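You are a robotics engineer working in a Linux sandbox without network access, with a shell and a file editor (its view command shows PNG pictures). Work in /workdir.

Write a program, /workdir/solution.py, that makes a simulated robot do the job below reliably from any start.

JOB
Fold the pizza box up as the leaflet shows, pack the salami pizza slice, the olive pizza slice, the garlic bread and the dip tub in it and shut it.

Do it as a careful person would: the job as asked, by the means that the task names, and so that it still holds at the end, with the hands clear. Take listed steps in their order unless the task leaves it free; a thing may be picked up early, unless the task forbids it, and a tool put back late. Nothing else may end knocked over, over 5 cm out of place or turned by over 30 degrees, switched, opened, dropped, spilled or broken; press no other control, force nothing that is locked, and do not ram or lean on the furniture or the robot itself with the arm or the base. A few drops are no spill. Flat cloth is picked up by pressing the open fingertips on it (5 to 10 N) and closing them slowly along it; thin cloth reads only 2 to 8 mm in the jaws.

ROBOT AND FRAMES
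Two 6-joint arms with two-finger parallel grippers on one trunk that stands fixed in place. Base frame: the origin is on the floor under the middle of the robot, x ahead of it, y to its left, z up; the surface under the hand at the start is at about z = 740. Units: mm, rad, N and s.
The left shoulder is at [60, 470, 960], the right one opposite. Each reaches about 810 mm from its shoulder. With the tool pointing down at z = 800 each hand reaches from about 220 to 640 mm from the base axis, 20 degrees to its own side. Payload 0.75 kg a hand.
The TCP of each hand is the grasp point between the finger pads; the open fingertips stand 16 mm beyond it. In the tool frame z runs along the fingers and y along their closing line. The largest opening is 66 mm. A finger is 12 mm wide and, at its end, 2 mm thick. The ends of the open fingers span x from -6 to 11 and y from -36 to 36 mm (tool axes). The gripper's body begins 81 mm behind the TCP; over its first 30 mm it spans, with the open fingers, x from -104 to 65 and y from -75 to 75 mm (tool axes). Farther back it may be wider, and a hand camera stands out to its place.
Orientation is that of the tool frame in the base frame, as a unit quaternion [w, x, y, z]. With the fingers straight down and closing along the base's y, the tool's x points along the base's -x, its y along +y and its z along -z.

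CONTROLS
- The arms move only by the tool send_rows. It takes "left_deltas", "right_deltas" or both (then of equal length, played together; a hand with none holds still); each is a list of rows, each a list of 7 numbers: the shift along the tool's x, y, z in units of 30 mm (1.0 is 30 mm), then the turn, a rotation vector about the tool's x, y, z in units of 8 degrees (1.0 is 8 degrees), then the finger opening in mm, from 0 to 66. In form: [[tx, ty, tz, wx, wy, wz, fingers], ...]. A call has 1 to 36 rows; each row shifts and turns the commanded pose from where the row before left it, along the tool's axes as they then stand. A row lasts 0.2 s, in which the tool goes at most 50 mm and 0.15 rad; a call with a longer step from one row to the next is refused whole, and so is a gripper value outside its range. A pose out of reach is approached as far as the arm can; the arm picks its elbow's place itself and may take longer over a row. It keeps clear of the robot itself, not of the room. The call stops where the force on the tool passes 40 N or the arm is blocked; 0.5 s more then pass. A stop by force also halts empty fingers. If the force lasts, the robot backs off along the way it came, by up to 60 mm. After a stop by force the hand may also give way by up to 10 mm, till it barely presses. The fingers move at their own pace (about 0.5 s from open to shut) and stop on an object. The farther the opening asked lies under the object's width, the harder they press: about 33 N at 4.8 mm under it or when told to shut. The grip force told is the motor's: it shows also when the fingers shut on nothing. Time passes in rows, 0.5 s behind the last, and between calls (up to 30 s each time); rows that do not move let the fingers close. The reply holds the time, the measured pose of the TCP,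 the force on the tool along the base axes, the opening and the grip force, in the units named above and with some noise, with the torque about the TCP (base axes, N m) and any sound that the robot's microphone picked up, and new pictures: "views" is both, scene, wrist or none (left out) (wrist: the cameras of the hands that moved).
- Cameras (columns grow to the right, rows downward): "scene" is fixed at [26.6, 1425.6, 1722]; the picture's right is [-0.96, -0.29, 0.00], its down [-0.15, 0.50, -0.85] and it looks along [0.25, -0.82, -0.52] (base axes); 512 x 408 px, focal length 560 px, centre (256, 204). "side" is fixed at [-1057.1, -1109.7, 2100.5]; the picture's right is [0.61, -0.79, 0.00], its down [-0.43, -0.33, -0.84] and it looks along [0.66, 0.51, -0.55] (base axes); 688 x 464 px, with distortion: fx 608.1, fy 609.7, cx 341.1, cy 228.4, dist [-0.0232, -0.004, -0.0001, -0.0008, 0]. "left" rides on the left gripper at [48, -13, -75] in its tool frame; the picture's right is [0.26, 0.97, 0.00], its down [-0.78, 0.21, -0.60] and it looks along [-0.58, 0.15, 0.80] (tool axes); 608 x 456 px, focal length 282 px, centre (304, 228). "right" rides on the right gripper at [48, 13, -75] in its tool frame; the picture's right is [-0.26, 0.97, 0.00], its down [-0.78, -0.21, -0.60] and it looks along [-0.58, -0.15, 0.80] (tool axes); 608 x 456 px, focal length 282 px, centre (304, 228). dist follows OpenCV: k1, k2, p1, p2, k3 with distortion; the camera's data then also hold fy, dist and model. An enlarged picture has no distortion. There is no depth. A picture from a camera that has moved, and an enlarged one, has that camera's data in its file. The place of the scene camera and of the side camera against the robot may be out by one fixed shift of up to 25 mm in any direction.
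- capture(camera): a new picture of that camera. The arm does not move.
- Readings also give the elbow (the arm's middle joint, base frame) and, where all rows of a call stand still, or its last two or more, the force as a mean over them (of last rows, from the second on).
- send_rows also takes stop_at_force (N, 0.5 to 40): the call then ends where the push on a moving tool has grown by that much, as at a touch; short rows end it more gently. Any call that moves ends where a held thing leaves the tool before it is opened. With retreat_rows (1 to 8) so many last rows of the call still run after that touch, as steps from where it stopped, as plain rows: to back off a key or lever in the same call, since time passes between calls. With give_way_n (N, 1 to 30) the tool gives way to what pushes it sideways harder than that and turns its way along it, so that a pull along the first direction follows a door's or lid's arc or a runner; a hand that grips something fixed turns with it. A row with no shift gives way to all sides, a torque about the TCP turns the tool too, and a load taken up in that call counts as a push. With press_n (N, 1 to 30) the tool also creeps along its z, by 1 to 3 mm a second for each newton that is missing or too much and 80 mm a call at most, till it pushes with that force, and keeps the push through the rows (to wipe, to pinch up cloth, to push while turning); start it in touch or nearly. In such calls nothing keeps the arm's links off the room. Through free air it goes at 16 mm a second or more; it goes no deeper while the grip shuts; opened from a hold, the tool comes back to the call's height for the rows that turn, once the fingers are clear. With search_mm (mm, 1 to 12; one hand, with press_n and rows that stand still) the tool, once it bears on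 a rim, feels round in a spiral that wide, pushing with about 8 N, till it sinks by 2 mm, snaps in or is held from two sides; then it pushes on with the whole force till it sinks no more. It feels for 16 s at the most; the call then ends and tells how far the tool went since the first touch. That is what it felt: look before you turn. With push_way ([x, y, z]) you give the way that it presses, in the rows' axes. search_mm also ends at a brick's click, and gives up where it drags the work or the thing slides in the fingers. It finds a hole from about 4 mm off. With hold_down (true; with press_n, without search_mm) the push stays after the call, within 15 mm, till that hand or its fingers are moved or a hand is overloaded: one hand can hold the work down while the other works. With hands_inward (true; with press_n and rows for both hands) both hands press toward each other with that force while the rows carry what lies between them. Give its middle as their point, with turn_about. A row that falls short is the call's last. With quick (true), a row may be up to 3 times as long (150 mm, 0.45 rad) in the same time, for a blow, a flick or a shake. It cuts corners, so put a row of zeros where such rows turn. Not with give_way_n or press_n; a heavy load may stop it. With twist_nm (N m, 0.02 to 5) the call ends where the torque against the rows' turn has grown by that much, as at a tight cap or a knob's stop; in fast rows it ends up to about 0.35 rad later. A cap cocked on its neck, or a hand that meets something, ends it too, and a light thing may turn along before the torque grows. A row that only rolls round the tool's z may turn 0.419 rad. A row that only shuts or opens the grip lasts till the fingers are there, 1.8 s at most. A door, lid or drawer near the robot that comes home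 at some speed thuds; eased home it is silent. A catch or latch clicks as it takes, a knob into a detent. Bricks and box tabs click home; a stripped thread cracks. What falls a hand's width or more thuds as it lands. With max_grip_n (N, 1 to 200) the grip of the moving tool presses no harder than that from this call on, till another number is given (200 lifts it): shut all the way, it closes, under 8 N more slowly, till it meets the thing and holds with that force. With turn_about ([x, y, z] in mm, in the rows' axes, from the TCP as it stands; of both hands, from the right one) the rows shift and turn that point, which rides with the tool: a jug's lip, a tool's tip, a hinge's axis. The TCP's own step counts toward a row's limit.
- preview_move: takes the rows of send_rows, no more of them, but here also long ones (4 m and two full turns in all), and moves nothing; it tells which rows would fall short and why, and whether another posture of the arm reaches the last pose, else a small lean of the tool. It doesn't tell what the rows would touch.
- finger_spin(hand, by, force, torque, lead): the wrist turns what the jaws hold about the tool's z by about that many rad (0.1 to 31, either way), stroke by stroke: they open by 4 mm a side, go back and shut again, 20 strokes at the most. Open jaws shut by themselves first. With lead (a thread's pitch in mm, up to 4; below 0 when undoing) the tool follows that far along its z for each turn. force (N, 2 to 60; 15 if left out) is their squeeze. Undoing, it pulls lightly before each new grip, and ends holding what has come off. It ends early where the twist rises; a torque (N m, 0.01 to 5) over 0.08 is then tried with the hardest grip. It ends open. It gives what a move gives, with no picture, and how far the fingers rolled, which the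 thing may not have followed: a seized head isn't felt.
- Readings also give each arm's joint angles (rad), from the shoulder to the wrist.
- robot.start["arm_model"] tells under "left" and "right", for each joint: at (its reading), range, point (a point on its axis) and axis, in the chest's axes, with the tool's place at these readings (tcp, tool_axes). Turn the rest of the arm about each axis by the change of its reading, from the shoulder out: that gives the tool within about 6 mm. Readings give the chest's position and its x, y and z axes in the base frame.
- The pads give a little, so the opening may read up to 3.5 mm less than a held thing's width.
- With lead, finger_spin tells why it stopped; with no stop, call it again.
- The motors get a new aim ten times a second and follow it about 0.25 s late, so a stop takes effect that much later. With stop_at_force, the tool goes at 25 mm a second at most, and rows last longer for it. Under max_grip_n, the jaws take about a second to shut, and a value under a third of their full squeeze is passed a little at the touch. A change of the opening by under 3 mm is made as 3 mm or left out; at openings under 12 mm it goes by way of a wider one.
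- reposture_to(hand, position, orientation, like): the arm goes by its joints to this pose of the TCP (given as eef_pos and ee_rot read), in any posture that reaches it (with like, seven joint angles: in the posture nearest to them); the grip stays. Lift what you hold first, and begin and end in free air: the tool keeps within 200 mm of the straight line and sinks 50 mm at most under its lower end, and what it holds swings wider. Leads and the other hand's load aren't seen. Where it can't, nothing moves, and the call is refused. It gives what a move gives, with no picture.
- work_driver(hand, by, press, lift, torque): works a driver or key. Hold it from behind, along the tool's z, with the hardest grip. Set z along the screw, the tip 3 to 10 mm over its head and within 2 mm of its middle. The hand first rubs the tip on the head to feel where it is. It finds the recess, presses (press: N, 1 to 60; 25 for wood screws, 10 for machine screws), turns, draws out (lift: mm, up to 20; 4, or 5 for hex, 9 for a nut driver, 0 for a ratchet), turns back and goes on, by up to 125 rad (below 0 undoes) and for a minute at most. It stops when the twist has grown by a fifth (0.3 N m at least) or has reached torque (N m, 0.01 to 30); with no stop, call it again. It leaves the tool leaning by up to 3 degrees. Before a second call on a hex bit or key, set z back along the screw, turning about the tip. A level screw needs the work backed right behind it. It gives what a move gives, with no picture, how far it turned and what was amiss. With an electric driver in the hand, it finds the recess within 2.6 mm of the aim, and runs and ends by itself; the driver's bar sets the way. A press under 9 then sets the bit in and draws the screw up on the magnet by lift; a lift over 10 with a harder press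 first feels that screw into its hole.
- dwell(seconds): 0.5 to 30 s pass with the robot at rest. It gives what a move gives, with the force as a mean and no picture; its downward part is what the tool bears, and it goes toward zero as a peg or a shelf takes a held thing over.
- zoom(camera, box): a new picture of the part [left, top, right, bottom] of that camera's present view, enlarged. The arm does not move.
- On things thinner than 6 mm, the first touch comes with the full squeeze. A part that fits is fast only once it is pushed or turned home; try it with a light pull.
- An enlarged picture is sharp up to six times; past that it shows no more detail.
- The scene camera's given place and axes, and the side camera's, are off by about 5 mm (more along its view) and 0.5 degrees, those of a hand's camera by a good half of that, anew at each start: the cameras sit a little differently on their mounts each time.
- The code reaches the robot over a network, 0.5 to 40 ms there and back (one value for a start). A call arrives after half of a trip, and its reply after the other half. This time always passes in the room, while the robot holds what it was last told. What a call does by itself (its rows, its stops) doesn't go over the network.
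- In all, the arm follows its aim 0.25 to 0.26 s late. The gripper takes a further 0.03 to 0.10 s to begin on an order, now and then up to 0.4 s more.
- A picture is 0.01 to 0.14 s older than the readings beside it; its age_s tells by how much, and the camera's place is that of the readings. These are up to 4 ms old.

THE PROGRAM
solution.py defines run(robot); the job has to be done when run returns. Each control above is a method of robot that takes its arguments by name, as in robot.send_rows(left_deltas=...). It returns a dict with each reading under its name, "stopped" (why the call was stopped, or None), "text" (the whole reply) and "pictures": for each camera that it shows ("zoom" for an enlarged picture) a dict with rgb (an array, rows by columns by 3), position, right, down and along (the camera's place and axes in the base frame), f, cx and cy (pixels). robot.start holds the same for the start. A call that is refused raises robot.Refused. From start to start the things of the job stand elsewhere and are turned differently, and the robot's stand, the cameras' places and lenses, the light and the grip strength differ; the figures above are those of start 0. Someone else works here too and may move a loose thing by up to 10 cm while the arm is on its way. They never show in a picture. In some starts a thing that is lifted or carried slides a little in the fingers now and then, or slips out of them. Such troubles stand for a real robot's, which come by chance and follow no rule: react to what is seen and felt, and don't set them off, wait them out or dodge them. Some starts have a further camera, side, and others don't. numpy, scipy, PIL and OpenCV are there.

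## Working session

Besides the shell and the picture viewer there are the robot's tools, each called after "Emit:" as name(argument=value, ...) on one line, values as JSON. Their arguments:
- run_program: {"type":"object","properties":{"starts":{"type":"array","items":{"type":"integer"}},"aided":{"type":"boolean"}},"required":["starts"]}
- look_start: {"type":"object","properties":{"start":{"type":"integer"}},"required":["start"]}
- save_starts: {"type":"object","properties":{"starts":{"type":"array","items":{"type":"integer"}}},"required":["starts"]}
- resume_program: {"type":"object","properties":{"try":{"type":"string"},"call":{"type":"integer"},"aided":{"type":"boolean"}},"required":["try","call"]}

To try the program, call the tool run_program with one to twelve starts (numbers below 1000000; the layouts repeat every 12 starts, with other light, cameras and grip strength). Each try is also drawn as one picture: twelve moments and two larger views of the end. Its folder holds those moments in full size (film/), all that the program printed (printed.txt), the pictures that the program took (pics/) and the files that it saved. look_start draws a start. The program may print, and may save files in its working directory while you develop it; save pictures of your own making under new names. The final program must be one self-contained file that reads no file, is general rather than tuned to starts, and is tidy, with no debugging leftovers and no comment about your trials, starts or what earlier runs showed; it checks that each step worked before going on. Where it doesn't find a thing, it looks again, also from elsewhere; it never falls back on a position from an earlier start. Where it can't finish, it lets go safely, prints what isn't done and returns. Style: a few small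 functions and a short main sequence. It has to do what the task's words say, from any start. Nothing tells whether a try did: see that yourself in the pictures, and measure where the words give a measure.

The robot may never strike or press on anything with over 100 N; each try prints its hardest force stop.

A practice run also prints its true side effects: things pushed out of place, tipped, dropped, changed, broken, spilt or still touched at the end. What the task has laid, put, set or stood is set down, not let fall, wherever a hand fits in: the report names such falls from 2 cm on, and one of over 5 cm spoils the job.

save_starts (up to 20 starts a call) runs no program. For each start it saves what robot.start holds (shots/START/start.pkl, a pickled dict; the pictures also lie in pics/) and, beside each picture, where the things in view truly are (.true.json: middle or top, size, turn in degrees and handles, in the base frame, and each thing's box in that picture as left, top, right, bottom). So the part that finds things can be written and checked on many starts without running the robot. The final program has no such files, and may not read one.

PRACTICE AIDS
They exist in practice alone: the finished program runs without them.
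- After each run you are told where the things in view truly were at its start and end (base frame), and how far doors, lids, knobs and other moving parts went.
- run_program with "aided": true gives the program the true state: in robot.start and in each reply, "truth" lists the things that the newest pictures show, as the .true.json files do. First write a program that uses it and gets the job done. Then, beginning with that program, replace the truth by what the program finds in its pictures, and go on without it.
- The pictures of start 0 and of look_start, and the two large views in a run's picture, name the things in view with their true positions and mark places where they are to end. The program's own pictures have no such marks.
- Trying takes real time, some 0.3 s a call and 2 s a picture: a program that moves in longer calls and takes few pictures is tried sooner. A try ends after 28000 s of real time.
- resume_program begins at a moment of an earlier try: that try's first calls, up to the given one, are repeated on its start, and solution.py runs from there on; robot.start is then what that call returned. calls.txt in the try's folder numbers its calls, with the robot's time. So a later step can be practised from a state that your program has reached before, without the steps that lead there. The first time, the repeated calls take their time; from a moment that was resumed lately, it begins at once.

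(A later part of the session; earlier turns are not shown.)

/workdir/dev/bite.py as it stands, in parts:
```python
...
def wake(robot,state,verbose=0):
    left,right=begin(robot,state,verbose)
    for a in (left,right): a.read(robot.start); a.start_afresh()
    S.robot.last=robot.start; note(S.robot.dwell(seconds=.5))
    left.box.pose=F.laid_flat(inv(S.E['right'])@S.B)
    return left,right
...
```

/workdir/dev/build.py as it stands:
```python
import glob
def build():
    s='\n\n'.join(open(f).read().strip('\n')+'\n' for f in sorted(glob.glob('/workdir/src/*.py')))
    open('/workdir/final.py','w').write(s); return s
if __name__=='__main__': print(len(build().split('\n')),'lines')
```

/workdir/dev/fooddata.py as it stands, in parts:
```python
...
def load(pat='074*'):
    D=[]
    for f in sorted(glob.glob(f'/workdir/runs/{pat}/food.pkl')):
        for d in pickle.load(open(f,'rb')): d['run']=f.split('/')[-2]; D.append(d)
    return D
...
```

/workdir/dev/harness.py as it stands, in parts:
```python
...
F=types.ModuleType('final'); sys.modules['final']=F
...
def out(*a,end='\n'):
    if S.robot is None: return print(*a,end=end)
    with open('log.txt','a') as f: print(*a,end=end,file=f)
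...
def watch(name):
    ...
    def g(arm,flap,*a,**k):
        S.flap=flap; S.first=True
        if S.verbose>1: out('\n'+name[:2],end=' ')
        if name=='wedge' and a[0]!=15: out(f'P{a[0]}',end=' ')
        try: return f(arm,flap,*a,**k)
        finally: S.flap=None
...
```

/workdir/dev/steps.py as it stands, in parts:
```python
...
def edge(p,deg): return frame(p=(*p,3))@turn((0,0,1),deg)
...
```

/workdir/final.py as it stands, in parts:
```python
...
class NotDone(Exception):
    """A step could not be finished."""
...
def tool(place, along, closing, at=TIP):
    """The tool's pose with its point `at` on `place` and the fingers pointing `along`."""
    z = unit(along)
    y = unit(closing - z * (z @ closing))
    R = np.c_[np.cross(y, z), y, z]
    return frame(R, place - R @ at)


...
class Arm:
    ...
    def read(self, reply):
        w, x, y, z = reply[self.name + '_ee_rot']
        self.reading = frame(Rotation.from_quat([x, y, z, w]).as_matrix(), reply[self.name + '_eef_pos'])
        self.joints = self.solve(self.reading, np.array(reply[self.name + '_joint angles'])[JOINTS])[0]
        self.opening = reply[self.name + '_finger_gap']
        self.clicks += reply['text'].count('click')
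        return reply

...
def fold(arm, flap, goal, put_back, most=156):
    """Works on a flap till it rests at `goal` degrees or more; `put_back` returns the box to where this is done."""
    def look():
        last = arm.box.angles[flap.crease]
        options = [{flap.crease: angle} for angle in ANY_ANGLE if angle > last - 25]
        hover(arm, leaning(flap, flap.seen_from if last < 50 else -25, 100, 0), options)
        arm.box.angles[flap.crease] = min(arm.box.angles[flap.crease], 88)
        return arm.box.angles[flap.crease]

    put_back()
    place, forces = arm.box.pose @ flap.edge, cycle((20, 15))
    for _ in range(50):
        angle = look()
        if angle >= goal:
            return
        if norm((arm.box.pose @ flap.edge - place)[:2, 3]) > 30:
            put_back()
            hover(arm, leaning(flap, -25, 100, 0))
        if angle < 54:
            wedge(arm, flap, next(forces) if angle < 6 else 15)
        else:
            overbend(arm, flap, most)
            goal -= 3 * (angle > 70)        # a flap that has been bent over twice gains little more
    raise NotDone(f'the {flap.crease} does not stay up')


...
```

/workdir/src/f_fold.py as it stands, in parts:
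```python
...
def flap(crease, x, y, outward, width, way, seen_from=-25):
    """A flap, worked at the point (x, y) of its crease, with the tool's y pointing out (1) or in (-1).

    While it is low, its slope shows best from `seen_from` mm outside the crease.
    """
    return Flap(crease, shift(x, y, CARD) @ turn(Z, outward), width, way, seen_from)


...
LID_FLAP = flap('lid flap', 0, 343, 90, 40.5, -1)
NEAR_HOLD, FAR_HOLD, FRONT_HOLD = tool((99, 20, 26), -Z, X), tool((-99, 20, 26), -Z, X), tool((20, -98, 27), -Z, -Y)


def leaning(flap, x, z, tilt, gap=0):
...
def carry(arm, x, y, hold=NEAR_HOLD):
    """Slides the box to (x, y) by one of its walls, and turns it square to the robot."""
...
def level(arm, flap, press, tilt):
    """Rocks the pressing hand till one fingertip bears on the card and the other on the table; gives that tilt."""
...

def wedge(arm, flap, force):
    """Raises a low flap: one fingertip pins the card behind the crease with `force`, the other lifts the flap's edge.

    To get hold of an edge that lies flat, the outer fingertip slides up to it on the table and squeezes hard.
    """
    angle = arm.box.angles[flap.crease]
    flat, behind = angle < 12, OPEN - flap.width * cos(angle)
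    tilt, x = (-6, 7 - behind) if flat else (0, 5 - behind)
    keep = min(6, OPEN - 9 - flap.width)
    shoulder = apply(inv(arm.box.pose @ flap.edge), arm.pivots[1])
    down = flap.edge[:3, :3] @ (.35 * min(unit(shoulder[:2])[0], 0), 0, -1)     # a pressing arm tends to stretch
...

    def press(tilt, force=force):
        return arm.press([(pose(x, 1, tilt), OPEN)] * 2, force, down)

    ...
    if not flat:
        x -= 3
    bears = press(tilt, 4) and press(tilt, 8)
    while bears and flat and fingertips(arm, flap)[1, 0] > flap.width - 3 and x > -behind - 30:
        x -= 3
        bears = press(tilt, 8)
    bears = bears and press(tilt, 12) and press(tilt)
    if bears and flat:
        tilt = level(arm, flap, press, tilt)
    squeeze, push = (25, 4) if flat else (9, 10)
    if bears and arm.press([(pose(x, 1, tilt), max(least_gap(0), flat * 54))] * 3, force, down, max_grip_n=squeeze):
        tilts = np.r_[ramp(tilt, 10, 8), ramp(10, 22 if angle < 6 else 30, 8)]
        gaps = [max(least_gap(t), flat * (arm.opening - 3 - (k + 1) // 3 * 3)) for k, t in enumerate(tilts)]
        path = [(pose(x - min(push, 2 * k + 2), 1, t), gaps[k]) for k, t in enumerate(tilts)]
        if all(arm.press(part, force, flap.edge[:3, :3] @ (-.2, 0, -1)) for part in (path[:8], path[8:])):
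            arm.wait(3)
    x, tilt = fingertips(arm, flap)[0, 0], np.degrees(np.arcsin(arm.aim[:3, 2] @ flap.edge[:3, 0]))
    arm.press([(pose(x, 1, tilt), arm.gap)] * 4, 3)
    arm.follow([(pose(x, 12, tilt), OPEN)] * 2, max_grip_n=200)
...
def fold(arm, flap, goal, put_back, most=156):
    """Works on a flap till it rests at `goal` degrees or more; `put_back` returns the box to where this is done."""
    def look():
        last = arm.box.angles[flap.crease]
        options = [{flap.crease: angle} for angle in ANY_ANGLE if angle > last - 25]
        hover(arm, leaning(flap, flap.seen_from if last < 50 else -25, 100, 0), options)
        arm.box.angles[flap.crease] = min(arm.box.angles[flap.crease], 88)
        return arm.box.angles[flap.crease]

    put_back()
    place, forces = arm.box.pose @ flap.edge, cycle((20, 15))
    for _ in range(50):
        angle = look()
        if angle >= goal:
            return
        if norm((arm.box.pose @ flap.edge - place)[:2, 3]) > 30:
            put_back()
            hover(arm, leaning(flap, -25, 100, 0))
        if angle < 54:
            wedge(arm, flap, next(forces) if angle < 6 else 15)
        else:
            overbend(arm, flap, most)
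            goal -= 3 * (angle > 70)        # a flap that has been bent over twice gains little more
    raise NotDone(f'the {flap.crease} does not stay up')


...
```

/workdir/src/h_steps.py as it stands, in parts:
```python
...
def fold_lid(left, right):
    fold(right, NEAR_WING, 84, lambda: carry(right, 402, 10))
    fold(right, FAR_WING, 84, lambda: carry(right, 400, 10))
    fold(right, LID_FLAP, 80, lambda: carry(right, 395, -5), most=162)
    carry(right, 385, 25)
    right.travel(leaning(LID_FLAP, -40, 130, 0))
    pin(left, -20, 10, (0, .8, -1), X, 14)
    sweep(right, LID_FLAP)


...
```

```bash
cd /workdir && cp src/f_fold.py tmp/f_fold_104b.py && python3 - <<'E'
p='src/f_fold.py'; s=open(p).read()
s=s.replace('''NEAR_HOLD, FAR_HOLD, FRONT_HOLD = tool((99, 20, 26), -Z, X), tool((-99, 20, 26), -Z, X), tool((20, -98, 27), -Z, -Y)
''','''NEAR_HOLD, FAR_HOLD, FRONT_HOLD = tool((99, 20, 26), -Z, X), tool((-99, 20, 26), -Z, X), tool((20, -98, 27), -Z, -Y)
BITES = ((20, 25, 4), (24, 21, 6), (15, 14, 10), (24, 24, 6))   # press (N), squeeze (N) and push (mm) on a flat flap
''')
s=s.replace('''def wedge(arm, flap, force):
    """Raises a low flap: one fingertip pins the card behind the crease with `force`, the other lifts the flap's edge.
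''','''def wedge(arm, flap, force=15, squeeze=9, push=10):
    """Raises a low flap: one fingertip pins the card behind the crease with `force`, the other lifts the flap's edge.
''')
s=s.replace('''    def press(tilt, force=force):
''','''    def press(tilt, force=15):
''')
s=s.replace('''        tilt = level(arm, flap, press, tilt)
    squeeze, push = (25, 4) if flat else (9, 10)
''','''        tilt = level(arm, flap, press, tilt)
        bears = all(press(tilt, step) for step in np.arange(force, 15, -3.)[::-1].tolist())
''')
s=s.replace('''place, forces = arm.box.pose @ flap.edge, cycle((20, 15))''','''place, bites = arm.box.pose @ flap.edge, cycle(BITES)''')
s=s.replace('''            wedge(arm, flap, next(forces) if angle < 6 else 15)
''','''            wedge(arm, flap, *(next(bites) if angle < 6 else (15, 25, 4) if angle < 12 else ()))
''')
open(p,'w').write(s)
p='src/h_steps.py'; s=open(p).read()
s=s.replace("carry(right, 402, 10))","carry(right, 420, 10))")
open(p,'w').write(s)
p='dev/harness.py'; s=open(p).read()
s=s.replace("if name=='wedge' and a[0]!=15: out(f'P{a[0]}',end=' ')","if name=='wedge' and a: out('P%d/%d/%d'%a,end=' ')")
open(p,'w').write(s)
E
cat > solution.py <<'E'
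import sys; sys.path.insert(0,'/workdir/dev')
from bite import *
def run(robot):
    left,right=wake(robot,'104_start204/s3.pkl',2)
    n=[0]; w=F.wedge
    def wedge(*a):
        n[0]+=1
        if n[0]>10: raise F.NotDone('enough')
        return w(*a)
    F.wedge=wedge
    try: F.fold(right,F.NEAR_WING,20,lambda: F.carry(right,420,10))
    except F.NotDone: pass
E
python3 dev/build.py
```

```text
1336 lines
```

Emit:
resume_program(try="104_start204", call=660, aided=true)

```text
start 204: the program ran to its end; ended at 1234 s after 125 calls; force stops 0; side effects: none; picture: runs/114_start204/film.png
truly, at the start (base frame, mm): pizza box middle [426.0, -43.0, 741.0], turned -160.0 degrees; salami pizza slice middle [577.0, 375.0, 762.0], turned -150.0 degrees; pizza box inside top [427.0, -45.0, 743.0], turned -160.0 degrees; olive pizza slice middle [501.0, 317.0, 762.0], turned 25.0 degrees; garlic bread middle [415.0, 284.0, 761.0], turned 123.0 degrees; dip tub middle [346.0, 249.0, 763.0], turned 117.0 degrees; pizza board middle [472.0, 312.0, 746.0], turned 117.0 degrees; pizza box right front ear middle [269.0, 35.0, 741.0], turned to -0.0 degrees (shut 90.0, open 0.0); pizza box right side middle [313.0, -85.0, 741.0], turned to 0.0 degrees (shut 90.0, open 0.0); pizza box front wall middle [383.0, 75.0, 741.0], turned to -0.0 degrees (shut 90.0, open 0.0); pizza box wall top middle [373.0, 100.0, 741.0], turned to 0.0 degrees (shut 90.0, open 0.0); pizza box inner wall middle [364.0, 126.0, 741.0], turned to 0.0 degrees (shut 90.0, open 0.0); pizza box right back ear middle [357.0, -203.0, 741.0], turned to 0.0 degrees (shut 90.0, open 0.0); pizza box left front ear middle [495.0, 118.0, 741.0], turned to -0.0 degrees (shut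 90.0, open 0.0); pizza box back wall middle [470.0, -162.0, 741.0], turned to -0.0 degrees (shut 90.0, open 0.0); pizza box left side middle [540.0, -2.0, 741.0], turned to 0.0 degrees (shut 90.0, open 0.0)
truly, at the end (base frame, mm): pizza box middle [430.0, 12.0, 742.0], turned -177.0 degrees; salami pizza slice middle [577.0, 375.0, 762.0], turned -150.0 degrees; pizza box inside top [430.0, 11.0, 743.0], turned -177.0 degrees; olive pizza slice middle [501.0, 317.0, 762.0], turned 25.0 degrees; garlic bread middle [415.0, 284.0, 761.0], turned 123.0 degrees; dip tub middle [346.0, 249.0, 763.0], turned 117.0 degrees; pizza box right lid wing middle [334.0, -243.0, 750.0], turned to 26.4 degrees (shut 90.0, open 0.0); pizza box right back ear middle [366.0, -92.0, 766.0], turned to 84.7 degrees (shut 90.0, open 0.0); pizza box lid middle [443.0, -234.0, 741.0], turned to 0.0 degrees (shut 90.0, open 0.0); pizza box back wall middle [437.0, -113.0, 742.0], turned to -0.1 degrees (shut 90.0, open 0.0); pizza box right side middle [334.0, 7.0, 766.0], turned to 89.2 degrees (shut 90.0, open 0.0); pizza box lid flap middle [449.0, -350.0, 742.0], turned to 0.8 degrees (shut 90.0, open 0.0); pizza box left back ear middle [506.0, -85.0, 766.0], turned to 84.0 degrees (shut 90.0, open 0.0); pizza board middle [472.0, 312.0, 746.0], turned 117.0 degrees; pizza box left lid wing middle [554.0, -231.0, 742.0], turned to 0.9 degrees (shut 90.0, open 0.0); pizza box wall top middle [425.0, 111.0, 790.0], turned to 80.0 degrees (shut 90.0, open 0.0)
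truly, parts that move: pizza box right front ear turns from 90 (shut) to 0 (open) degrees: -0 at the start, -0 to 89.6 on the way, 89.6 at the end; pizza box right side turns from 90 (shut) to 0 (open) degrees: 0 at the start, 0 to 89.3 on the way, 89.2 at the end; pizza box front wall turns from 90 (shut) to 0 (open) degrees: -0 at the start, -0 to 89.5 on the way, 89.5 at the end; pizza box wall top turns from 90 (shut) to 0 (open) degrees: 0 at the start, 0 to 80 on the way, 80 at the end; pizza box inner wall turns from 90 (shut) to 0 (open) degrees: 0 at the start, 0 to 99.1 on the way, 99 at the end; pizza box right back ear turns from 90 (shut) to 0 (open) degrees: 0 at the start, 0 to 84.8 on the way, 84.7 at the end; pizza box left front ear turns from 90 (shut) to 0 (open) degrees: -0 at the start, -0 to -0 on the way, -0 at the end; pizza box back wall turns from 90 (shut) to 0 (open) degrees: -0 at the start, -0.6 to 0.1 on the way, -0.1 at the end
```

```bash
cd /workdir && cat runs/114_start204/log.txt
```

```text
[e1,-0,-0 h62-0] [nw=-0/0 e1,-2,0 h139-0] 
we P20/25/4 <0 g60/17 t-2.7 -20,-0.5 o-3.3 f28><0 g49/0 t9.0 -15,-0.2 o7.5 f30><0 g44/0 t20.9 -14,-0.0 o15.8 f30>[nw=2/0 e-1,-1,0 h147-0] 
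we P24/21/6 <1 g60/17 t-2.9 -20,-0.3 o-3.4 f30><18 g58/21 t8.7 -19,-0.4 o8.5 f38><10 g47/0 t20.8 -12,0.3 o16.9 f27>[nw=9/10 e-0,-2,0 h142-0] [e4,-11,2 h104-33] [e0,-2,1 h121-8] 
we P15/25/4 <11 g58/11 t-2.9 -18,-0.3 o-3.2 f18><27 g50/5 t8.6 -12,-0.0 o7.4 f26><52 g47/0 t28.9 -11,0.5 o23.2 f26>[nw=27/26 e-0,-2,0 h144-0] 
```

```bash
cd /workdir && grep -il leaflet dev/* tmp/*.py 2>/dev/null; ls shots | head -50; cat dev/mont.py; python3 - <<'E'
import json,glob
for f in sorted(glob.glob('shots/0/*.true.json')+glob.glob('shots/0/pics/*.true.json'))[:1]:
    d=json.load(open(f)); print(f,[t['name'] for t in (d if isinstance(d,list) else d['things'])])
E
```

```text
tmp/final_085.py
tmp/final_086.py
tmp/final_095.py
0
1
10
11
2
3
4
5
6
7
8
9
import cv2,numpy as np,sys,glob,os
def mont(files,cols=3,w=608,out='/workdir/tmp/a.png',label=True):
    ims=[]
    for f in files:
        im=cv2.imread(f) if isinstance(f,str) else f
        h=int(w*0.78)
        s=min(w/im.shape[1],h/im.shape[0])
        im=cv2.resize(im,None,fx=s,fy=s,interpolation=cv2.INTER_AREA if s<1 else cv2.INTER_CUBIC)
        c=np.zeros((h,w,3),np.uint8); c[:im.shape[0],:im.shape[1]]=im[:h,:w]
        if label and isinstance(f,str): cv2.putText(c,os.path.basename(f)[:-4],(3,14),0,0.5,(0,255,255),1)
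        ims.append(c)
    while len(ims)%cols: ims.append(ims[0]*0)
    cv2.imwrite(out,np.vstack([np.hstack(ims[i:i+cols]) for i in range(0,len(ims),cols)]))
if __name__=='__main__':
    mont(sys.argv[3:],int(sys.argv[1]),int(sys.argv[2]))
shots/0/pics/000_left.true.json ['pizza box', 'salami pizza slice', 'pizza box inside', 'olive pizza slice', 'garlic bread', 'dip tub', 'pizza board', 'pizza box inner wall', 'pizza box right front ear', 'pizza box right side', 'pizza box wall top', 'pizza box front wall', 'pizza box left front ear', 'pizza box right back ear', 'pizza box back wall', 'pizza box left side']
```

```bash
cd /workdir && python3 dev/mont.py 4 400 $(for i in 0 1 2 3 4 5 6 7 8 9 10 11; do echo shots/$i/pics/000_scene.png; done)
```

```text
(no output)
```

View /workdir/tmp/a.png

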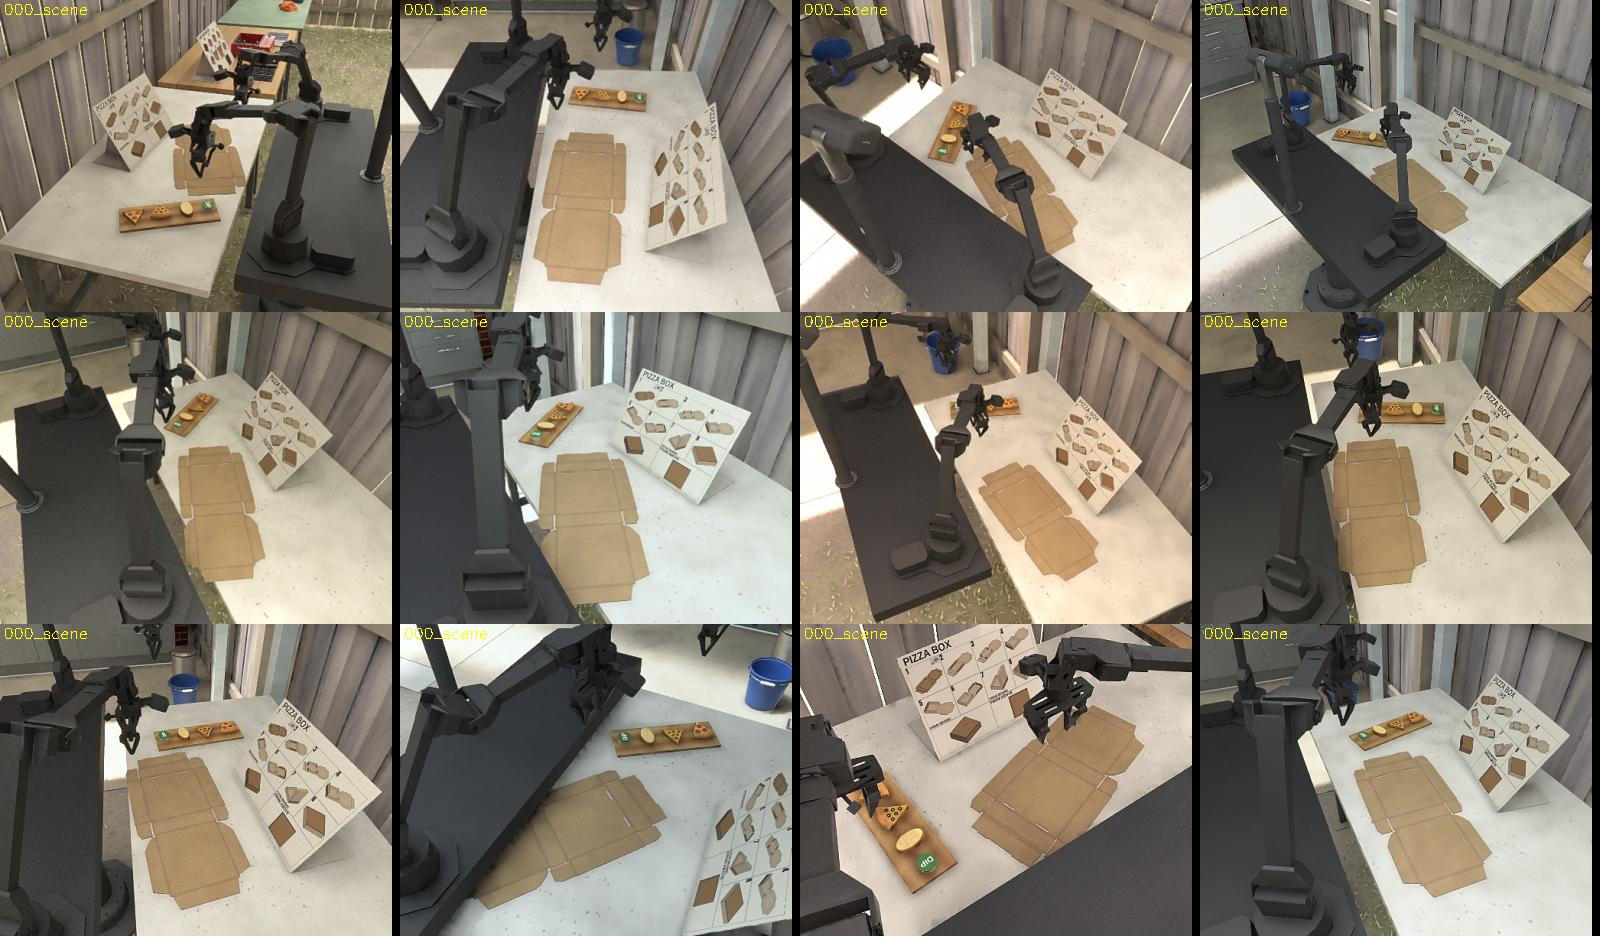

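```bash
cd /workdir && python3 - <<'E'
p='src/f_fold.py'; s=open(p).read()
s=s.replace('''def wedge(arm, flap, force=15, squeeze=9, push=10):
    """Raises a low flap: one fingertip pins the card behind the crease with `force`, the other lifts the flap's edge.
''','''def wedge(arm, flap, force, squeeze, push):
    """Raises a low flap: one fingertip pins the card behind the crease with `force`, the other lifts the flap's edge.
''')
s=s.replace('''        if angle < 54:
            wedge(arm, flap, *(next(bites) if angle < 6 else (15, 25, 4) if angle < 12 else ()))
''','''        if angle < 6:
            wedge(arm, flap, *next(bites))
        elif angle < 12:
            wedge(arm, flap, force=15, squeeze=25, push=4)
        elif angle < 54:
            wedge(arm, flap, force=15, squeeze=9, push=10)
''')
s=s.replace("bears = all(press(tilt, step) for step in np.arange(force, 15, -3.)[::-1].tolist())","bears = all(press(tilt, more) for more in reversed(range(force, 15, -3)))")
open(p,'w').write(s)
p='src/h_steps.py'; s=open(p).read()
s=s.replace("carry(right, 420, 10))","carry(right, 414, 10))")
open(p,'w').write(s)
E
python3 dev/build.py; awk 'length>120' final.py; python3 -m pyflakes final.py 2>&1 | head; sed -n '/^def wedge/,/^def overbend/p;/^def fold(/,/^def turn_ear/p' final.py; cat src/g_food.py
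```

```text
1340 lines
python3.13: No module named pyflakes
def wedge(arm, flap, force, squeeze, push):
    """Raises a low flap: one fingertip pins the card behind the crease with `force`, the other lifts the flap's edge.

    To get hold of an edge that lies flat, the outer fingertip slides up to it on the table and squeezes hard.
    """
    angle = arm.box.angles[flap.crease]
    flat, behind = angle < 12, OPEN - flap.width * cos(angle)
    tilt, x = (-6, 7 - behind) if flat else (0, 5 - behind)
    keep = min(6, OPEN - 9 - flap.width)
    shoulder = apply(inv(arm.box.pose @ flap.edge), arm.pivots[1])
    down = flap.edge[:3, :3] @ (.35 * min(unit(shoulder[:2])[0], 0), 0, -1)     # a pressing arm tends to stretch

    def pose(x, z, tilt):
        return leaning(flap, x, z + max(0, -OPEN * sin(tilt) - CARD), tilt, OPEN)

    def press(tilt, force=15):
        return arm.press([(pose(x, 1, tilt), OPEN)] * 2, force, down)

    def least_gap(tilt):
        """The opening that keeps the inner fingertip out of the crease."""
        lift = max(0, flap.width * sin(angle) - 6) + keep * sin(max(tilt, 0))
        return np.sqrt(flap.width ** 2 - lift ** 2) + keep * cos(tilt)

    arm.move(pose(x, 55, tilt), OPEN)
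    arm.move(pose(x, 7, tilt), within=1.5)
    arm.follow([(pose(x, z, tilt), OPEN) for z in ramp(7, 1, 3)])
    if not flat:
        x -= 3
    bears = press(tilt, 4) and press(tilt, 8)
    while bears and flat and fingertips(arm, flap)[1, 0] > flap.width - 3 and x > -behind - 30:
        x -= 3
        bears = press(tilt, 8)
    bears = bears and press(tilt, 12) and press(tilt)
    if bears and flat:
        tilt = level(arm, flap, press, tilt)
        bears = all(press(tilt, more) for more in reversed(range(force, 15, -3)))
    if bears and arm.press([(pose(x, 1, tilt), max(least_gap(0), flat * 54))] * 3, force, down, max_grip_n=squeeze):
        tilts = np.r_[ramp(tilt, 10, 8), ramp(10, 22 if angle < 6 else 30, 8)]
        gaps = [max(least_gap(t), flat * (arm.opening - 3 - (k + 1) // 3 * 3)) for k, t in enumerate(tilts)]
        path = [(pose(x - min(push, 2 * k + 2), 1, t), gaps[k]) for k, t in enumerate(tilts)]
        if all(arm.press(part, force, flap.edge[:3, :3] @ (-.2, 0, -1)) for part in (path[:8], path[8:])):
            arm.wait(3)
    x, tilt = fingertips(arm, flap)[0, 0], np.degrees(np.arcsin(arm.aim[:3, 2] @ flap.edge[:3, 0]))
    arm.press([(pose(x, 1, tilt), arm.gap)] * 4, 3)
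    arm.follow([(pose(x, 12, tilt), OPEN)] * 2, max_grip_n=200)
    arm.move(pose(x, 75, tilt / 2))


def overbend(arm, flap, most):
def fold(arm, flap, goal, put_back, most=156):
    """Works on a flap till it rests at `goal` degrees or more; `put_back` returns the box to where this is done."""
    def look():
        last = arm.box.angles[flap.crease]
        options = [{flap.crease: angle} for angle in ANY_ANGLE if angle > last - 25]
        hover(arm, leaning(flap, flap.seen_from if last < 50 else -25, 100, 0), options)
        arm.box.angles[flap.crease] = min(arm.box.angles[flap.crease], 88)
        return arm.box.angles[flap.crease]

    put_back()
    place, bites = arm.box.pose @ flap.edge, cycle(BITES)
    for _ in range(50):
        angle = look()
        if angle >= goal:
            return
        if norm((arm.box.pose @ flap.edge - place)[:2, 3]) > 30:
            put_back()
            hover(arm, leaning(flap, -25, 100, 0))
        if angle < 6:
            wedge(arm, flap, *next(bites))
        elif angle < 12:
            wedge(arm, flap, force=15, squeeze=25, push=4)
        elif angle < 54:
            wedge(arm, flap, force=15, squeeze=9, push=10)
        else:
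            overbend(arm, flap, most)
            goal -= 3 * (angle > 70)        # a flap that has been bent over twice gains little more
    raise NotDone(f'the {flap.crease} does not stay up')


def turn_ear(arm, u, v):
# ---------------------------------------------------------------- the food

Food = namedtuple('Food', 'name top width outline marks tint holds run_up')
Plan = namedtuple('Plan', 'start end entry grip')
LOOKOUTS = [(460, 320, 230, 0), (440, 200, 240, 90), (290, 300, 240, 0), (440, 400, 220, -90), (370, 130, 220, -90),
            (300, 130, 220, 0), (450, 160, 200, -30)]
CORNERS = [(40, -38), (-40, -38), (40, 42), (-40, 42)]


def oval(a, b, x=0, y=0):
    return np.array([(x + a * cos(t), y + b * sin(t), 0) for t in range(0, 360, 10)])


def soft(value, no, yes):
    return np.clip((value - no) / (yes - no), 0, 1)


def hue(r, g, b):
    """Near 0 for yellow and near 1 for red, whatever the camera's saturation."""
    return np.log(r / g) / np.maximum(np.log(r / b), .3)


def red(r, g, b):
    return soft(hue(r, g, b), .5, .72)


def black(r, g, b):
    return soft(r / cv2.dilate(r, np.ones((13, 13))), .85, .6) * soft(cv2.blur(np.log(r / b), (13, 13)), .15, .3)


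def pale(r, g, b):
    return soft(hue(r, g, b), .36, .26) * soft(np.log(r / b), .16, .26)


def green(r, g, b):
    return soft(np.log(g / r), .1, .3)


# A food's frame lies under its middle, and it is known by marks of one tint on its top.  A hold is the middle and
# the heading of the closing line.  A slice is too wide at its crust and slips from a grip on both straight sides,
# so the open fingers take a run-up along one side and the crust, which are more nearly parallel, till they jam.
SLICE = np.array([(0, -42, 0)] + [(82 * sin(t), 82 * cos(t) - 42, 0) for t in range(-28, 29, 7)])
SLICE_HOLDS = [(-1.5, 15.5, 132), (1.5, 15.5, -132)]
SALAMI = [oval(9.5, 9.5, x, y) for x, y in ((-11, 8), (15.5, 10), (1, -14))]
OLIVES = [oval(5.3, 5.3, x, y) for x, y in ((-17.5, 10), (-1, 13), (16, 11.5), (-7, -4), (8, -2.5), (0, -19.5))]
FOODS = [Food('salami pizza slice', 15, 58, SLICE, SALAMI, red, SLICE_HOLDS, 15),
         Food('olive pizza slice', 16.5, 58, SLICE, OLIVES, black, SLICE_HOLDS, 15),
         Food('garlic bread', 19, 42, oval(39, 23), [oval(36, 20.5)], pale, [(0, 0, 90), (0, 0, 270)], 0),
         Food('dip tub', 21.5, 42, oval(23, 23), [oval(23, 23)], green, [(0, 0, a) for a in range(0, 360, 30)], 0)]


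def stencil(food, yaw):
    """Weights, one to the mm, that give the share of tint on a food's marks less the share just around them."""
    marks = [np.int32((apply(turn(Z, yaw), mark)[:, :2] + 45) * 16) + 6 for mark in food.marks]
    on = cv2.resize(cv2.fillPoly(np.zeros((364, 364), 'f4'), marks, 1, shift=2), (91, 91), interpolation=cv2.INTER_AREA)
    around = cv2.dilate(on, cv2.getStructuringElement(cv2.MORPH_ELLIPSE, (9, 9))) - on
    return on / on.sum() - around / around.sum()


def ground_under(view, food, pose):
    """The height of what a food lies on: the board, or else the table or the box's floor."""
    radius = norm(food.outline, axis=1).max() + 6
    ring = view.sample(view.tone, view.project(apply(inv(view.camera) @ pose, oval(radius, radius)))[None])
    on_board = pose[1, 3] > BOARD_EDGE and (ring > 0).sum() > .3 * (ring < 0).sum()
    return BOARD if on_board else TABLE + CARD / 2


def spot(view, food, x, y, reach):
    """The food's pose in the robot's frame if the picture shows it within `reach` of (x, y), else None."""
    def match(ground, yaws):
        steps = np.arange(-reach - 45, reach + 46)
        plane = np.dstack([*np.meshgrid(x + steps, y + steps), np.full((len(steps),) * 2, ground)])
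        pixels = view.project(apply(inv(view.camera), plane + food.top * Z))
        tint = food.tint(*cv2.split(view.sample(view.rgb, pixels) + 1e-3))
        found = [(cv2.minMaxLoc(cv2.matchTemplate(tint, stencil(food, yaw), cv2.TM_CCORR)), yaw) for yaw in yaws]
        (_, score, _, (column, row)), yaw = max(found, key=lambda f: f[0][1])
        return score, yaw, shift(*plane[row + 45, column + 45]) @ turn(Z, yaw)

    _, yaw, pose = match(BOARD, range(0, 360, 10))
    score, _, pose = match(ground_under(view, food, pose), range(yaw - 6, yaw + 7))
    return pose if score > .55 else None


def notice(arm, lying, x, y, reach):
    """Takes a picture and notes in `lying` the pose of each food that it shows within `reach` of (x, y)."""
    view = arm.look()
    for food in FOODS:
        pose = spot(view, food, x, y, reach)
        if pose is not None:
            lying[food.name] = pose


def inspect(arm, lying, food, pose):
    """Looks at a food and its neighbours from a pose, and tells whether it lies where it was thought to."""
    arm.travel(pose, OPEN)
    expected = lying.pop(food.name)
    notice(arm, lying, *expected[:2, 3], 110)
    return food.name in lying and norm((lying[food.name] - expected)[:2, 3]) < 15


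def grips(food, outward):
    """The tool's poses before and at each grip on a food, the surest first; the arm stretches `outward`."""
    found = []
    for (x, y, line), way, pitch, roll in product(food.holds, (X, -X), range(-30, 31, 6), (0, 4, -4, 8, -8)):
        hold, hand = shift(x, y) @ turn(Z, line), turn(X, pitch) @ turn(Y, roll) @ tool((0, 0, 0), -Z, way, (2, 0, 10))
        heights = apply(hand, list(product((-6, 6), (-food.width / 2, food.width / 2), TIP[2:])))[:, 2]
        entry, grip = (hold @ shift(0, -back, 3.5 - heights.min()) @ hand for back in (food.run_up, 0))
        too_high = max(np.ptp(heights) + 9 - food.top, 0)
        found.append((abs(pitch - 2) + 2 * abs(roll) + 6 * too_high + 2 * grip[:3, 0] @ outward, entry, grip))
    return [poses for _, *poses in sorted(found, key=lambda f: f[0])]


def keep_off(points, outlines):
    return all(cv2.pointPolygonTest(np.float32(outline[:, :2]), point[:2].tolist(), True) < -1
               for outline in outlines for point in points)


def has_room(poses, gap, outlines):
    """Whether at these poses the fingers keep off the box's walls and off the foods with these outlines."""
    fingers = [(x, side * (gap / 2 + 2 + depth / 3), TIP[2] - depth) for depth in range(0, 80, 5)
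               for x in (-3 - .38 * depth, 2, 7 + .33 * depth) for side in (-1, 1)]
    fingers = np.concatenate([apply(pose, fingers) for pose in poses])
    at_wall = abs(abs(fingers[fingers[:, 2] < 55, :2]).max(1) - 99) < 11
    return not at_wall.any() and keep_off(fingers[fingers[:, 2] < fingers[:, 2].min() + 17], outlines)


def places(food, outlines):
    """Poses for a food in the free corners of the box, those first that leave most room around it."""
    for x, y in CORNERS:
        found = []
        for yaw in range(0, 360, 15):
            outline = apply(turn(Z, yaw), food.outline)
            middle = (x, y, CARD) - (outline.min(0) + outline.max(0)) / 2
            room = min(norm(outline + middle, axis=1).min(), 15) - np.ptp(outline, axis=0).max()
            if keep_off([middle, *(outline + middle)], outlines):
                found.append((room, shift(*middle) @ turn(Z, yaw)))
        yield from (pose for _, pose in sorted(found, key=lambda f: -f[0]))


def way_in(start, end):
    """A food's poses on its way into the box: low over the board, higher only at the walls."""
    return [shift(z=np.interp(abs(pose[:2, 3]).max(), (160, 205), (76, 42)) - pose[2, 3]) @ pose
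            for pose in (start, *between(start, end, 15))]


def needs_turn(arm, pose):
    return norm(rotation_vector(inv(arm.aim) @ pose)) > 20


def plan(arm, lying, food, close):
    """The food's pose, a free place for it in the box, and the entry and grip with which the arm can lay it there.

    A hand that is `close` over the food keeps its heading if it can.
    """
    poses = {name: inv(arm.box.pose) @ pose for name, pose in lying.items()}
    others = [apply(poses[other.name], other.outline) for other in FOODS if other is not food and other.name in poses]
    start, ends = poses[food.name], list(places(food, others))
    hands = grips(food, -unit(apply(inv(lying[food.name]), arm.pivots[1]) * (1, 1, 0)))
    for hand in sorted(hands, key=lambda hand: close and needs_turn(arm, start @ hand[0])):
        high = shift(z=70) @ start @ hand[0]
        joints, miss = arm.posture(high)
        if miss < .5 and has_room(start @ hand, OPEN, others) and arm.manages([high, *start @ hand], joints):
            for end in ends:
                way = [pose @ hand[1] for pose in (*way_in(start, end), end)]
                if has_room(end @ hand, min(food.width + 14, OPEN), others) and arm.manages(way, joints):
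                    return Plan(start, end, *hand)


def take(arm, entry, grip, least):
    """Closes softly on a food and lifts it a little; tells whether it stays in the fingers, at least this wide."""
    arm.travel(shift(z=30) @ entry)
    arm.move(shift(z=22) @ entry, within=1.5)
    arm.glide(between(arm.aim, entry, 6), OPEN)
    arm.move(entry, within=2)
    if norm(apply(arm.at, TIP) - apply(entry, TIP)) > 5:
        return False
    grip = shift(*(grip - entry)[:3, 3] / 3) @ grip
    arm.glide(between(entry, grip, 4), OPEN)
    arm.move(grip, within=2)
    arm.grip(0, 4)
    arm.wait(2)
    if least < arm.opening and bring(arm, [shift(z=z) @ grip for z in (0, 5, 10, 15)], least):
        arm.wait(1)
        if least < arm.opening < OPEN - 3:
            return True
        arm.move(grip, arm.opening, within=2)
    return False


def approach(arm, lying, food, lookouts):
    """Finds a food and comes down over it, looking again on the way; gives the plan for it, or None without one."""
    for _ in range(12):
        if food.name not in lying:
            visit(arm, *next(lookouts))
            notice(arm, lying, 470, 210, 290)
            continue
        arm.rise(85)
        for height, close in ((75, False), (35, True), (0, True)):
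            way = plan(arm, lying, food, close)
            if way is None:
                return None
            pose = shift(z=height) @ way.start @ way.entry
            if close and needs_turn(arm, pose) or height and not inspect(arm, lying, food, pose):
                break
        else:
            return way
    return None


def put_in(arm, lying, food, way):
    """One try at laying a food in the box.  If it has slid in the fingers, they keep higher so as not to land on it."""
    start, end, entry, grip = way
    firm, loose = food.width - 9, 8
    held = take(arm, start @ entry, start @ grip, firm)
    held = held and bring(arm, [pose @ grip for pose in way_in(start, end)], loose)
    for pose, least in ((shift(z=22) @ end @ grip, loose), (shift(z=1) @ end @ grip, firm)):
        held = held and arm.opening > least and bring(arm, between(arm.aim, pose), least)
        if held:
            arm.move(pose, within=2)
    lying[food.name] = arm.pose(arm.joints) @ inv(grip)
    arm.grip(min(max(arm.opening, food.width) + 14, OPEN))
    arm.move(arm.aim @ inv(grip) @ entry)
    arm.rise(75)
    inspect(arm, lying, food, shift(z=10) @ arm.aim)


def is_packed(box, lying, food):
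    if food.name not in lying:
        return False
    return abs(apply(shift(y=-2) @ inv(box.pose) @ lying[food.name], food.outline)[:, :2]).max() < 88
```

```bash
cd /workdir && cp final.py solution.py && cp final.py tmp/final_115.py && python3 -c "import solution"
```

```text
(no output)
```

Emit:
run_program(starts=[112,113,114,115,116,117,118,119,120,121,122,123])

```text
start 112: the program ran to its end; ended at 2829 s after 1599 calls; force stops 1, the hardest at 40 N; side effects: none; picture: runs/115_start112/film.png
truly, at the start (base frame, mm): pizza box middle [435.0, -149.0, 741.0], turned 158.0 degrees; salami pizza slice middle [653.0, 363.0, 762.0], turned -145.0 degrees; pizza box inside top [435.0, -150.0, 743.0], turned 158.0 degrees; olive pizza slice middle [583.0, 298.0, 762.0], turned 30.0 degrees; garlic bread middle [500.0, 257.0, 761.0], turned 128.0 degrees; dip tub middle [434.0, 215.0, 763.0], turned 122.0 degrees; pizza box right side middle [323.0, -104.0, 741.0], turned to 0.0 degrees (shut 90.0, open 0.0); pizza box right front ear middle [371.0, 14.0, 741.0], turned to -0.0 degrees (shut 90.0, open 0.0); pizza box front wall middle [482.0, -32.0, 741.0], turned to -0.0 degrees (shut 90.0, open 0.0); pizza box wall top middle [492.0, -7.0, 741.0], turned to -0.0 degrees (shut 90.0, open 0.0); pizza box inner wall middle [502.0, 18.0, 741.0], turned to 0.0 degrees (shut 90.0, open 0.0); pizza board middle [554.0, 290.0, 746.0], turned 122.0 degrees; pizza box right back ear middle [277.0, -220.0, 741.0], turned to 0.0 degrees (shut 90.0, open 0.0); pizza box back wall middle [388.0, -265.0, 741.0], turned to -0.0 degrees (shut 90.0, open 0.0); pizza box left side middle [547.0, -194.0, 741.0], turned to 0.0 degrees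 (shut 90.0, open 0.0); pizza box left front ear middle [595.0, -75.0, 741.0], turned to -0.0 degrees (shut 90.0, open 0.0)
truly, at the end (base frame, mm): pizza box middle [318.0, -31.0, 741.0], turned 179.0 degrees; salami pizza slice middle [550.0, 282.0, 776.0], turned -106.0 degrees; pizza box inside top [318.0, -32.0, 743.0], turned 179.0 degrees; olive pizza slice middle [532.0, 304.0, 762.0], turned 6.0 degrees; garlic bread middle [279.0, 6.0, 752.0], turned 43.0 degrees; dip tub middle [361.0, 11.0, 754.0], turned -170.0 degrees; pizza box wall top middle [320.0, 68.0, 790.0], turned to 79.9 degrees (shut 90.0, open 0.0); pizza box inner wall middle [320.0, 64.0, 767.0], turned to 99.1 degrees (shut 90.0, open 0.0); pizza box front wall middle [320.0, 71.0, 766.0], turned to 89.5 degrees (shut 90.0, open 0.0); pizza box right front ear middle [252.0, 69.0, 766.0], turned to 89.6 degrees (shut 90.0, open 0.0); pizza box left front ear middle [388.0, 66.0, 766.0], turned to 89.6 degrees (shut 90.0, open 0.0); pizza box lid flap middle [312.0, -332.0, 872.0], turned to 99.2 degrees (shut 90.0, open 0.0); pizza box right side middle [221.0, -29.0, 766.0], turned to 88.7 degrees (shut 90.0, open 0.0); pizza box left side middle [415.0, -33.0, 766.0], turned to 88.8 degrees (shut 90.0, open 0.0); pizza box right back ear middle [246.0, -131.0, 766.0], turned to 82.1 degrees (shut 90.0, open 0.0); pizza box left lid wing middle [407.0, -255.0, 828.0], turned to 85.5 degrees (shut 90.0, open 0.0)
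truly, parts that move: pizza box right side turns from 90 (shut) to 0 (open) degrees: 0 at the start, 0 to 144.4 on the way, 88.7 at the end; pizza box right front ear turns from 90 (shut) to 0 (open) degrees: -0 at the start, -18.5 to 149 on the way, 89.6 at the end; pizza box front wall turns from 90 (shut) to 0 (open) degrees: -0 at the start, -2.3 to 90.5 on the way, 89.5 at the end; pizza box wall top turns from 90 (shut) to 0 (open) degrees: -0 at the start, -0.1 to 97.5 on the way, 79.9 at the end; pizza box inner wall turns from 90 (shut) to 0 (open) degrees: 0 at the start, -1 to 109.1 on the way, 99.1 at the end; pizza box right back ear turns from 90 (shut) to 0 (open) degrees: 0 at the start, -18.9 to 140 on the way, 82.1 at the end; pizza box back wall turns from 90 (shut) to 0 (open) degrees: -0 at the start, -2.5 to 85.1 on the way, 28.1 at the end; pizza box left side turns from 90 (shut) to 0 (open) degrees: 0 at the start, -0.1 to 141.6 on the way, 88.8 at the end
Stopped because this could not be laid in the box: salami pizza slice, olive pizza slice. Not done: packing the food, shutting the lid

start 113: the program ran to its end; ended at 1068 s after 680 calls; force stops 1, the hardest at 40 N; side effects: pizza box right dust is still touched; picture: runs/115_start113/film.png
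truly, at the start (base frame, mm): pizza box middle [416.0, -127.0, 741.0], turned 154.0 degrees; salami pizza slice middle [603.0, 388.0, 762.0], turned -139.0 degrees; pizza box inside top [416.0, -129.0, 743.0], turned 154.0 degrees; olive pizza slice middle [539.0, 317.0, 762.0], turned 36.0 degrees; garlic bread middle [461.0, 268.0, 761.0], turned 134.0 degrees; dip tub middle [399.0, 220.0, 763.0], turned 128.0 degrees; pizza box right side middle [308.0, -75.0, 741.0], turned to 0.0 degrees (shut 90.0, open 0.0); pizza box right front ear middle [364.0, 40.0, 741.0], turned to -0.0 degrees (shut 90.0, open 0.0); pizza box front wall middle [472.0, -14.0, 741.0], turned to -0.0 degrees (shut 90.0, open 0.0); pizza box wall top middle [484.0, 10.0, 741.0], turned to -0.0 degrees (shut 90.0, open 0.0); pizza box inner wall middle [495.0, 34.0, 741.0], turned to 0.0 degrees (shut 90.0, open 0.0); pizza box right back ear middle [253.0, -187.0, 741.0], turned to 0.0 degrees (shut 90.0, open 0.0); pizza box back wall middle [361.0, -241.0, 741.0], turned to -0.0 degrees (shut 90.0, open 0.0); pizza box left side middle [525.0, -180.0, 741.0], turned to 0.0 degrees (shut 90.0, open 0.0); pizza board middle [511.0, 306.0, 746.0], turned 128.0 degrees; pizza box left front ear middle [581.0, -66.0, 741.0], turned to -0.0 degrees (shut 90.0, open 0.0)
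truly, at the end (base frame, mm): pizza box middle [357.0, -44.0, 776.0], turned 162.0 degrees; salami pizza slice middle [603.0, 388.0, 762.0], turned -139.0 degrees; pizza box inside top [357.0, -46.0, 777.0], turned 162.0 degrees; olive pizza slice middle [539.0, 317.0, 762.0], turned 36.0 degrees; garlic bread middle [461.0, 268.0, 761.0], turned 134.0 degrees; dip tub middle [399.0, 220.0, 763.0], turned 128.0 degrees; pizza box right back ear middle [271.0, -121.0, 826.0], turned to 85.2 degrees (shut 90.0, open 0.0); pizza box right side middle [277.0, -17.0, 831.0], turned to 86.7 degrees (shut 90.0, open 0.0); pizza box back wall middle [319.0, -164.0, 781.0], turned to 2.8 degrees (shut 90.0, open 0.0); pizza box right front ear middle [335.0, 70.0, 820.0], turned to 86.2 degrees (shut 90.0, open 0.0); pizza box left back ear middle [400.0, -164.0, 780.0], turned to 83.9 degrees (shut 90.0, open 0.0); pizza box inner wall middle [408.0, 56.0, 823.0], turned to 76.9 degrees (shut 90.0, open 0.0); pizza box right lid wing middle [185.0, -249.0, 830.0], turned to 1.4 degrees (shut 90.0, open 0.0); pizza box wall top middle [411.0, 78.0, 811.0], turned to 30.9 degrees (shut 90.0, open 0.0); pizza box front wall middle [399.0, 65.0, 791.0], turned to 52.2 degrees (shut 90.0, open 0.0); pizza box left side middle [454.0, -76.0, 766.0], turned to 84.0 degrees (shut 90.0, open 0.0)
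truly, parts that move: pizza box right side turns from 90 (shut) to 0 (open) degrees: 0 at the start, 0 to 145.6 on the way, 86.7 at the end; pizza box right front ear turns from 90 (shut) to 0 (open) degrees: -0 at the start, -21.7 to 149.5 on the way, 86.2 at the end; pizza box front wall turns from 90 (shut) to 0 (open) degrees: -0 at the start, -3 to 90.6 on the way, 52.2 at the end; pizza box wall top turns from 90 (shut) to 0 (open) degrees: -0 at the start, -0.2 to 61.4 on the way, 30.9 at the end; pizza box inner wall turns from 90 (shut) to 0 (open) degrees: 0 at the start, -0.4 to 128.7 on the way, 76.9 at the end; pizza box right back ear turns from 90 (shut) to 0 (open) degrees: 0 at the start, -22.1 to 149.7 on the way, 85.2 at the end; pizza box back wall turns from 90 (shut) to 0 (open) degrees: -0 at the start, -2.6 to 3.3 on the way, 2.8 at the end; pizza box left side turns from 90 (shut) to 0 (open) degrees: 0 at the start, -0.1 to 144.5 on the way, 84 at the end
Stopped because the box was lost from sight. Not done: rolling the front wall, folding up the flaps of the lid, raising the back wall, packing the food, shutting the lid

start 114: the program ran to its end; ended at 2210 s after 1424 calls; force stops 3, the hardest at 40 N; side effects: none; picture: runs/115_start114/film.png
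truly, at the start (base frame, mm): pizza box middle [447.0, -327.0, 741.0], turned -173.0 degrees; salami pizza slice middle [643.0, 251.0, 762.0], turned 166.0 degrees; pizza box inside top [448.0, -328.0, 743.0], turned -173.0 degrees; olive pizza slice middle [548.0, 261.0, 762.0], turned -19.0 degrees; garlic bread middle [463.0, 297.0, 761.0], turned 79.0 degrees; dip tub middle [388.0, 320.0, 763.0], turned 73.0 degrees; pizza board middle [523.0, 278.0, 746.0], turned 73.0 degrees; pizza box right front ear middle [311.0, -216.0, 741.0], turned to -0.0 degrees (shut 90.0, open 0.0); pizza box inner wall middle [424.0, -148.0, 741.0], turned to 0.0 degrees (shut 90.0, open 0.0); pizza box wall top middle [428.0, -175.0, 741.0], turned to -0.0 degrees (shut 90.0, open 0.0); pizza box front wall middle [431.0, -202.0, 741.0], turned to -0.0 degrees (shut 90.0, open 0.0); pizza box right side middle [328.0, -342.0, 741.0], turned to 0.0 degrees (shut 90.0, open 0.0); pizza box left front ear middle [550.0, -185.0, 741.0], turned to -0.0 degrees (shut 90.0, open 0.0)
truly, at the end (base frame, mm): pizza box middle [337.0, 38.0, 741.0], turned 179.0 degrees; salami pizza slice middle [287.0, 87.0, 753.0], turned -135.0 degrees; pizza box inside top [337.0, 36.0, 743.0], turned 179.0 degrees; olive pizza slice middle [370.0, 86.0, 753.0], turned -136.0 degrees; garlic bread middle [297.0, -6.0, 752.0], turned -138.0 degrees; dip tub middle [377.0, -5.0, 754.0], turned 125.0 degrees; pizza box wall top middle [339.0, 136.0, 790.0], turned to 81.1 degrees (shut 90.0, open 0.0); pizza board middle [523.0, 278.0, 746.0], turned 73.0 degrees; pizza box front wall middle [339.0, 139.0, 766.0], turned to 89.5 degrees (shut 90.0, open 0.0); pizza box left front ear middle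 [407.0, 135.0, 766.0], turned to 89.6 degrees (shut 90.0, open 0.0); pizza box inner wall middle [339.0, 132.0, 767.0], turned to 97.9 degrees (shut 90.0, open 0.0); pizza box lid flap middle [339.0, 125.0, 763.0], turned to 100.4 degrees (shut 90.0, open 0.0); pizza box right front ear middle [272.0, 137.0, 766.0], turned to 89.6 degrees (shut 90.0, open 0.0); pizza box lid middle [337.0, 33.0, 786.0], turned to 91.9 degrees (shut 90.0, open 0.0); pizza box left side middle [434.0, 36.0, 766.0], turned to 89.4 degrees (shut 90.0, open 0.0); pizza box left lid wing middle [430.0, 34.0, 767.0], turned to 87.8 degrees (shut 90.0, open 0.0)
truly, parts that move: pizza box right front ear turns from 90 (shut) to 0 (open) degrees: -0 at the start, -19.6 to 149.1 on the way, 89.6 at the end; pizza box inner wall turns from 90 (shut) to 0 (open) degrees: 0 at the start, -0.8 to 109.6 on the way, 97.9 at the end; pizza box wall top turns from 90 (shut) to 0 (open) degrees: -0 at the start, -0.2 to 97.2 on the way, 81.1 at the end; pizza box front wall turns from 90 (shut) to 0 (open) degrees: -0 at the start, -2.4 to 90.5 on the way, 89.5 at the end; pizza box right side turns from 90 (shut) to 0 (open) degrees: 0 at the start, 0 to 144.8 on the way, 89.4 at the end; pizza box left front ear turns from 90 (shut) to 0 (open) degrees: -0 at the start, -22.3 to 146.1 on the way, 89.6 at the end; pizza box right back ear turns from 90 (shut) to 0 (open) degrees: 0 at the start, -20 to 147.9 on the way, 89.8 at the end; pizza box left side turns from 90 (shut) to 0 (open) degrees: 0 at the start, 0 to 145.9 on the way, 89.4 at the end

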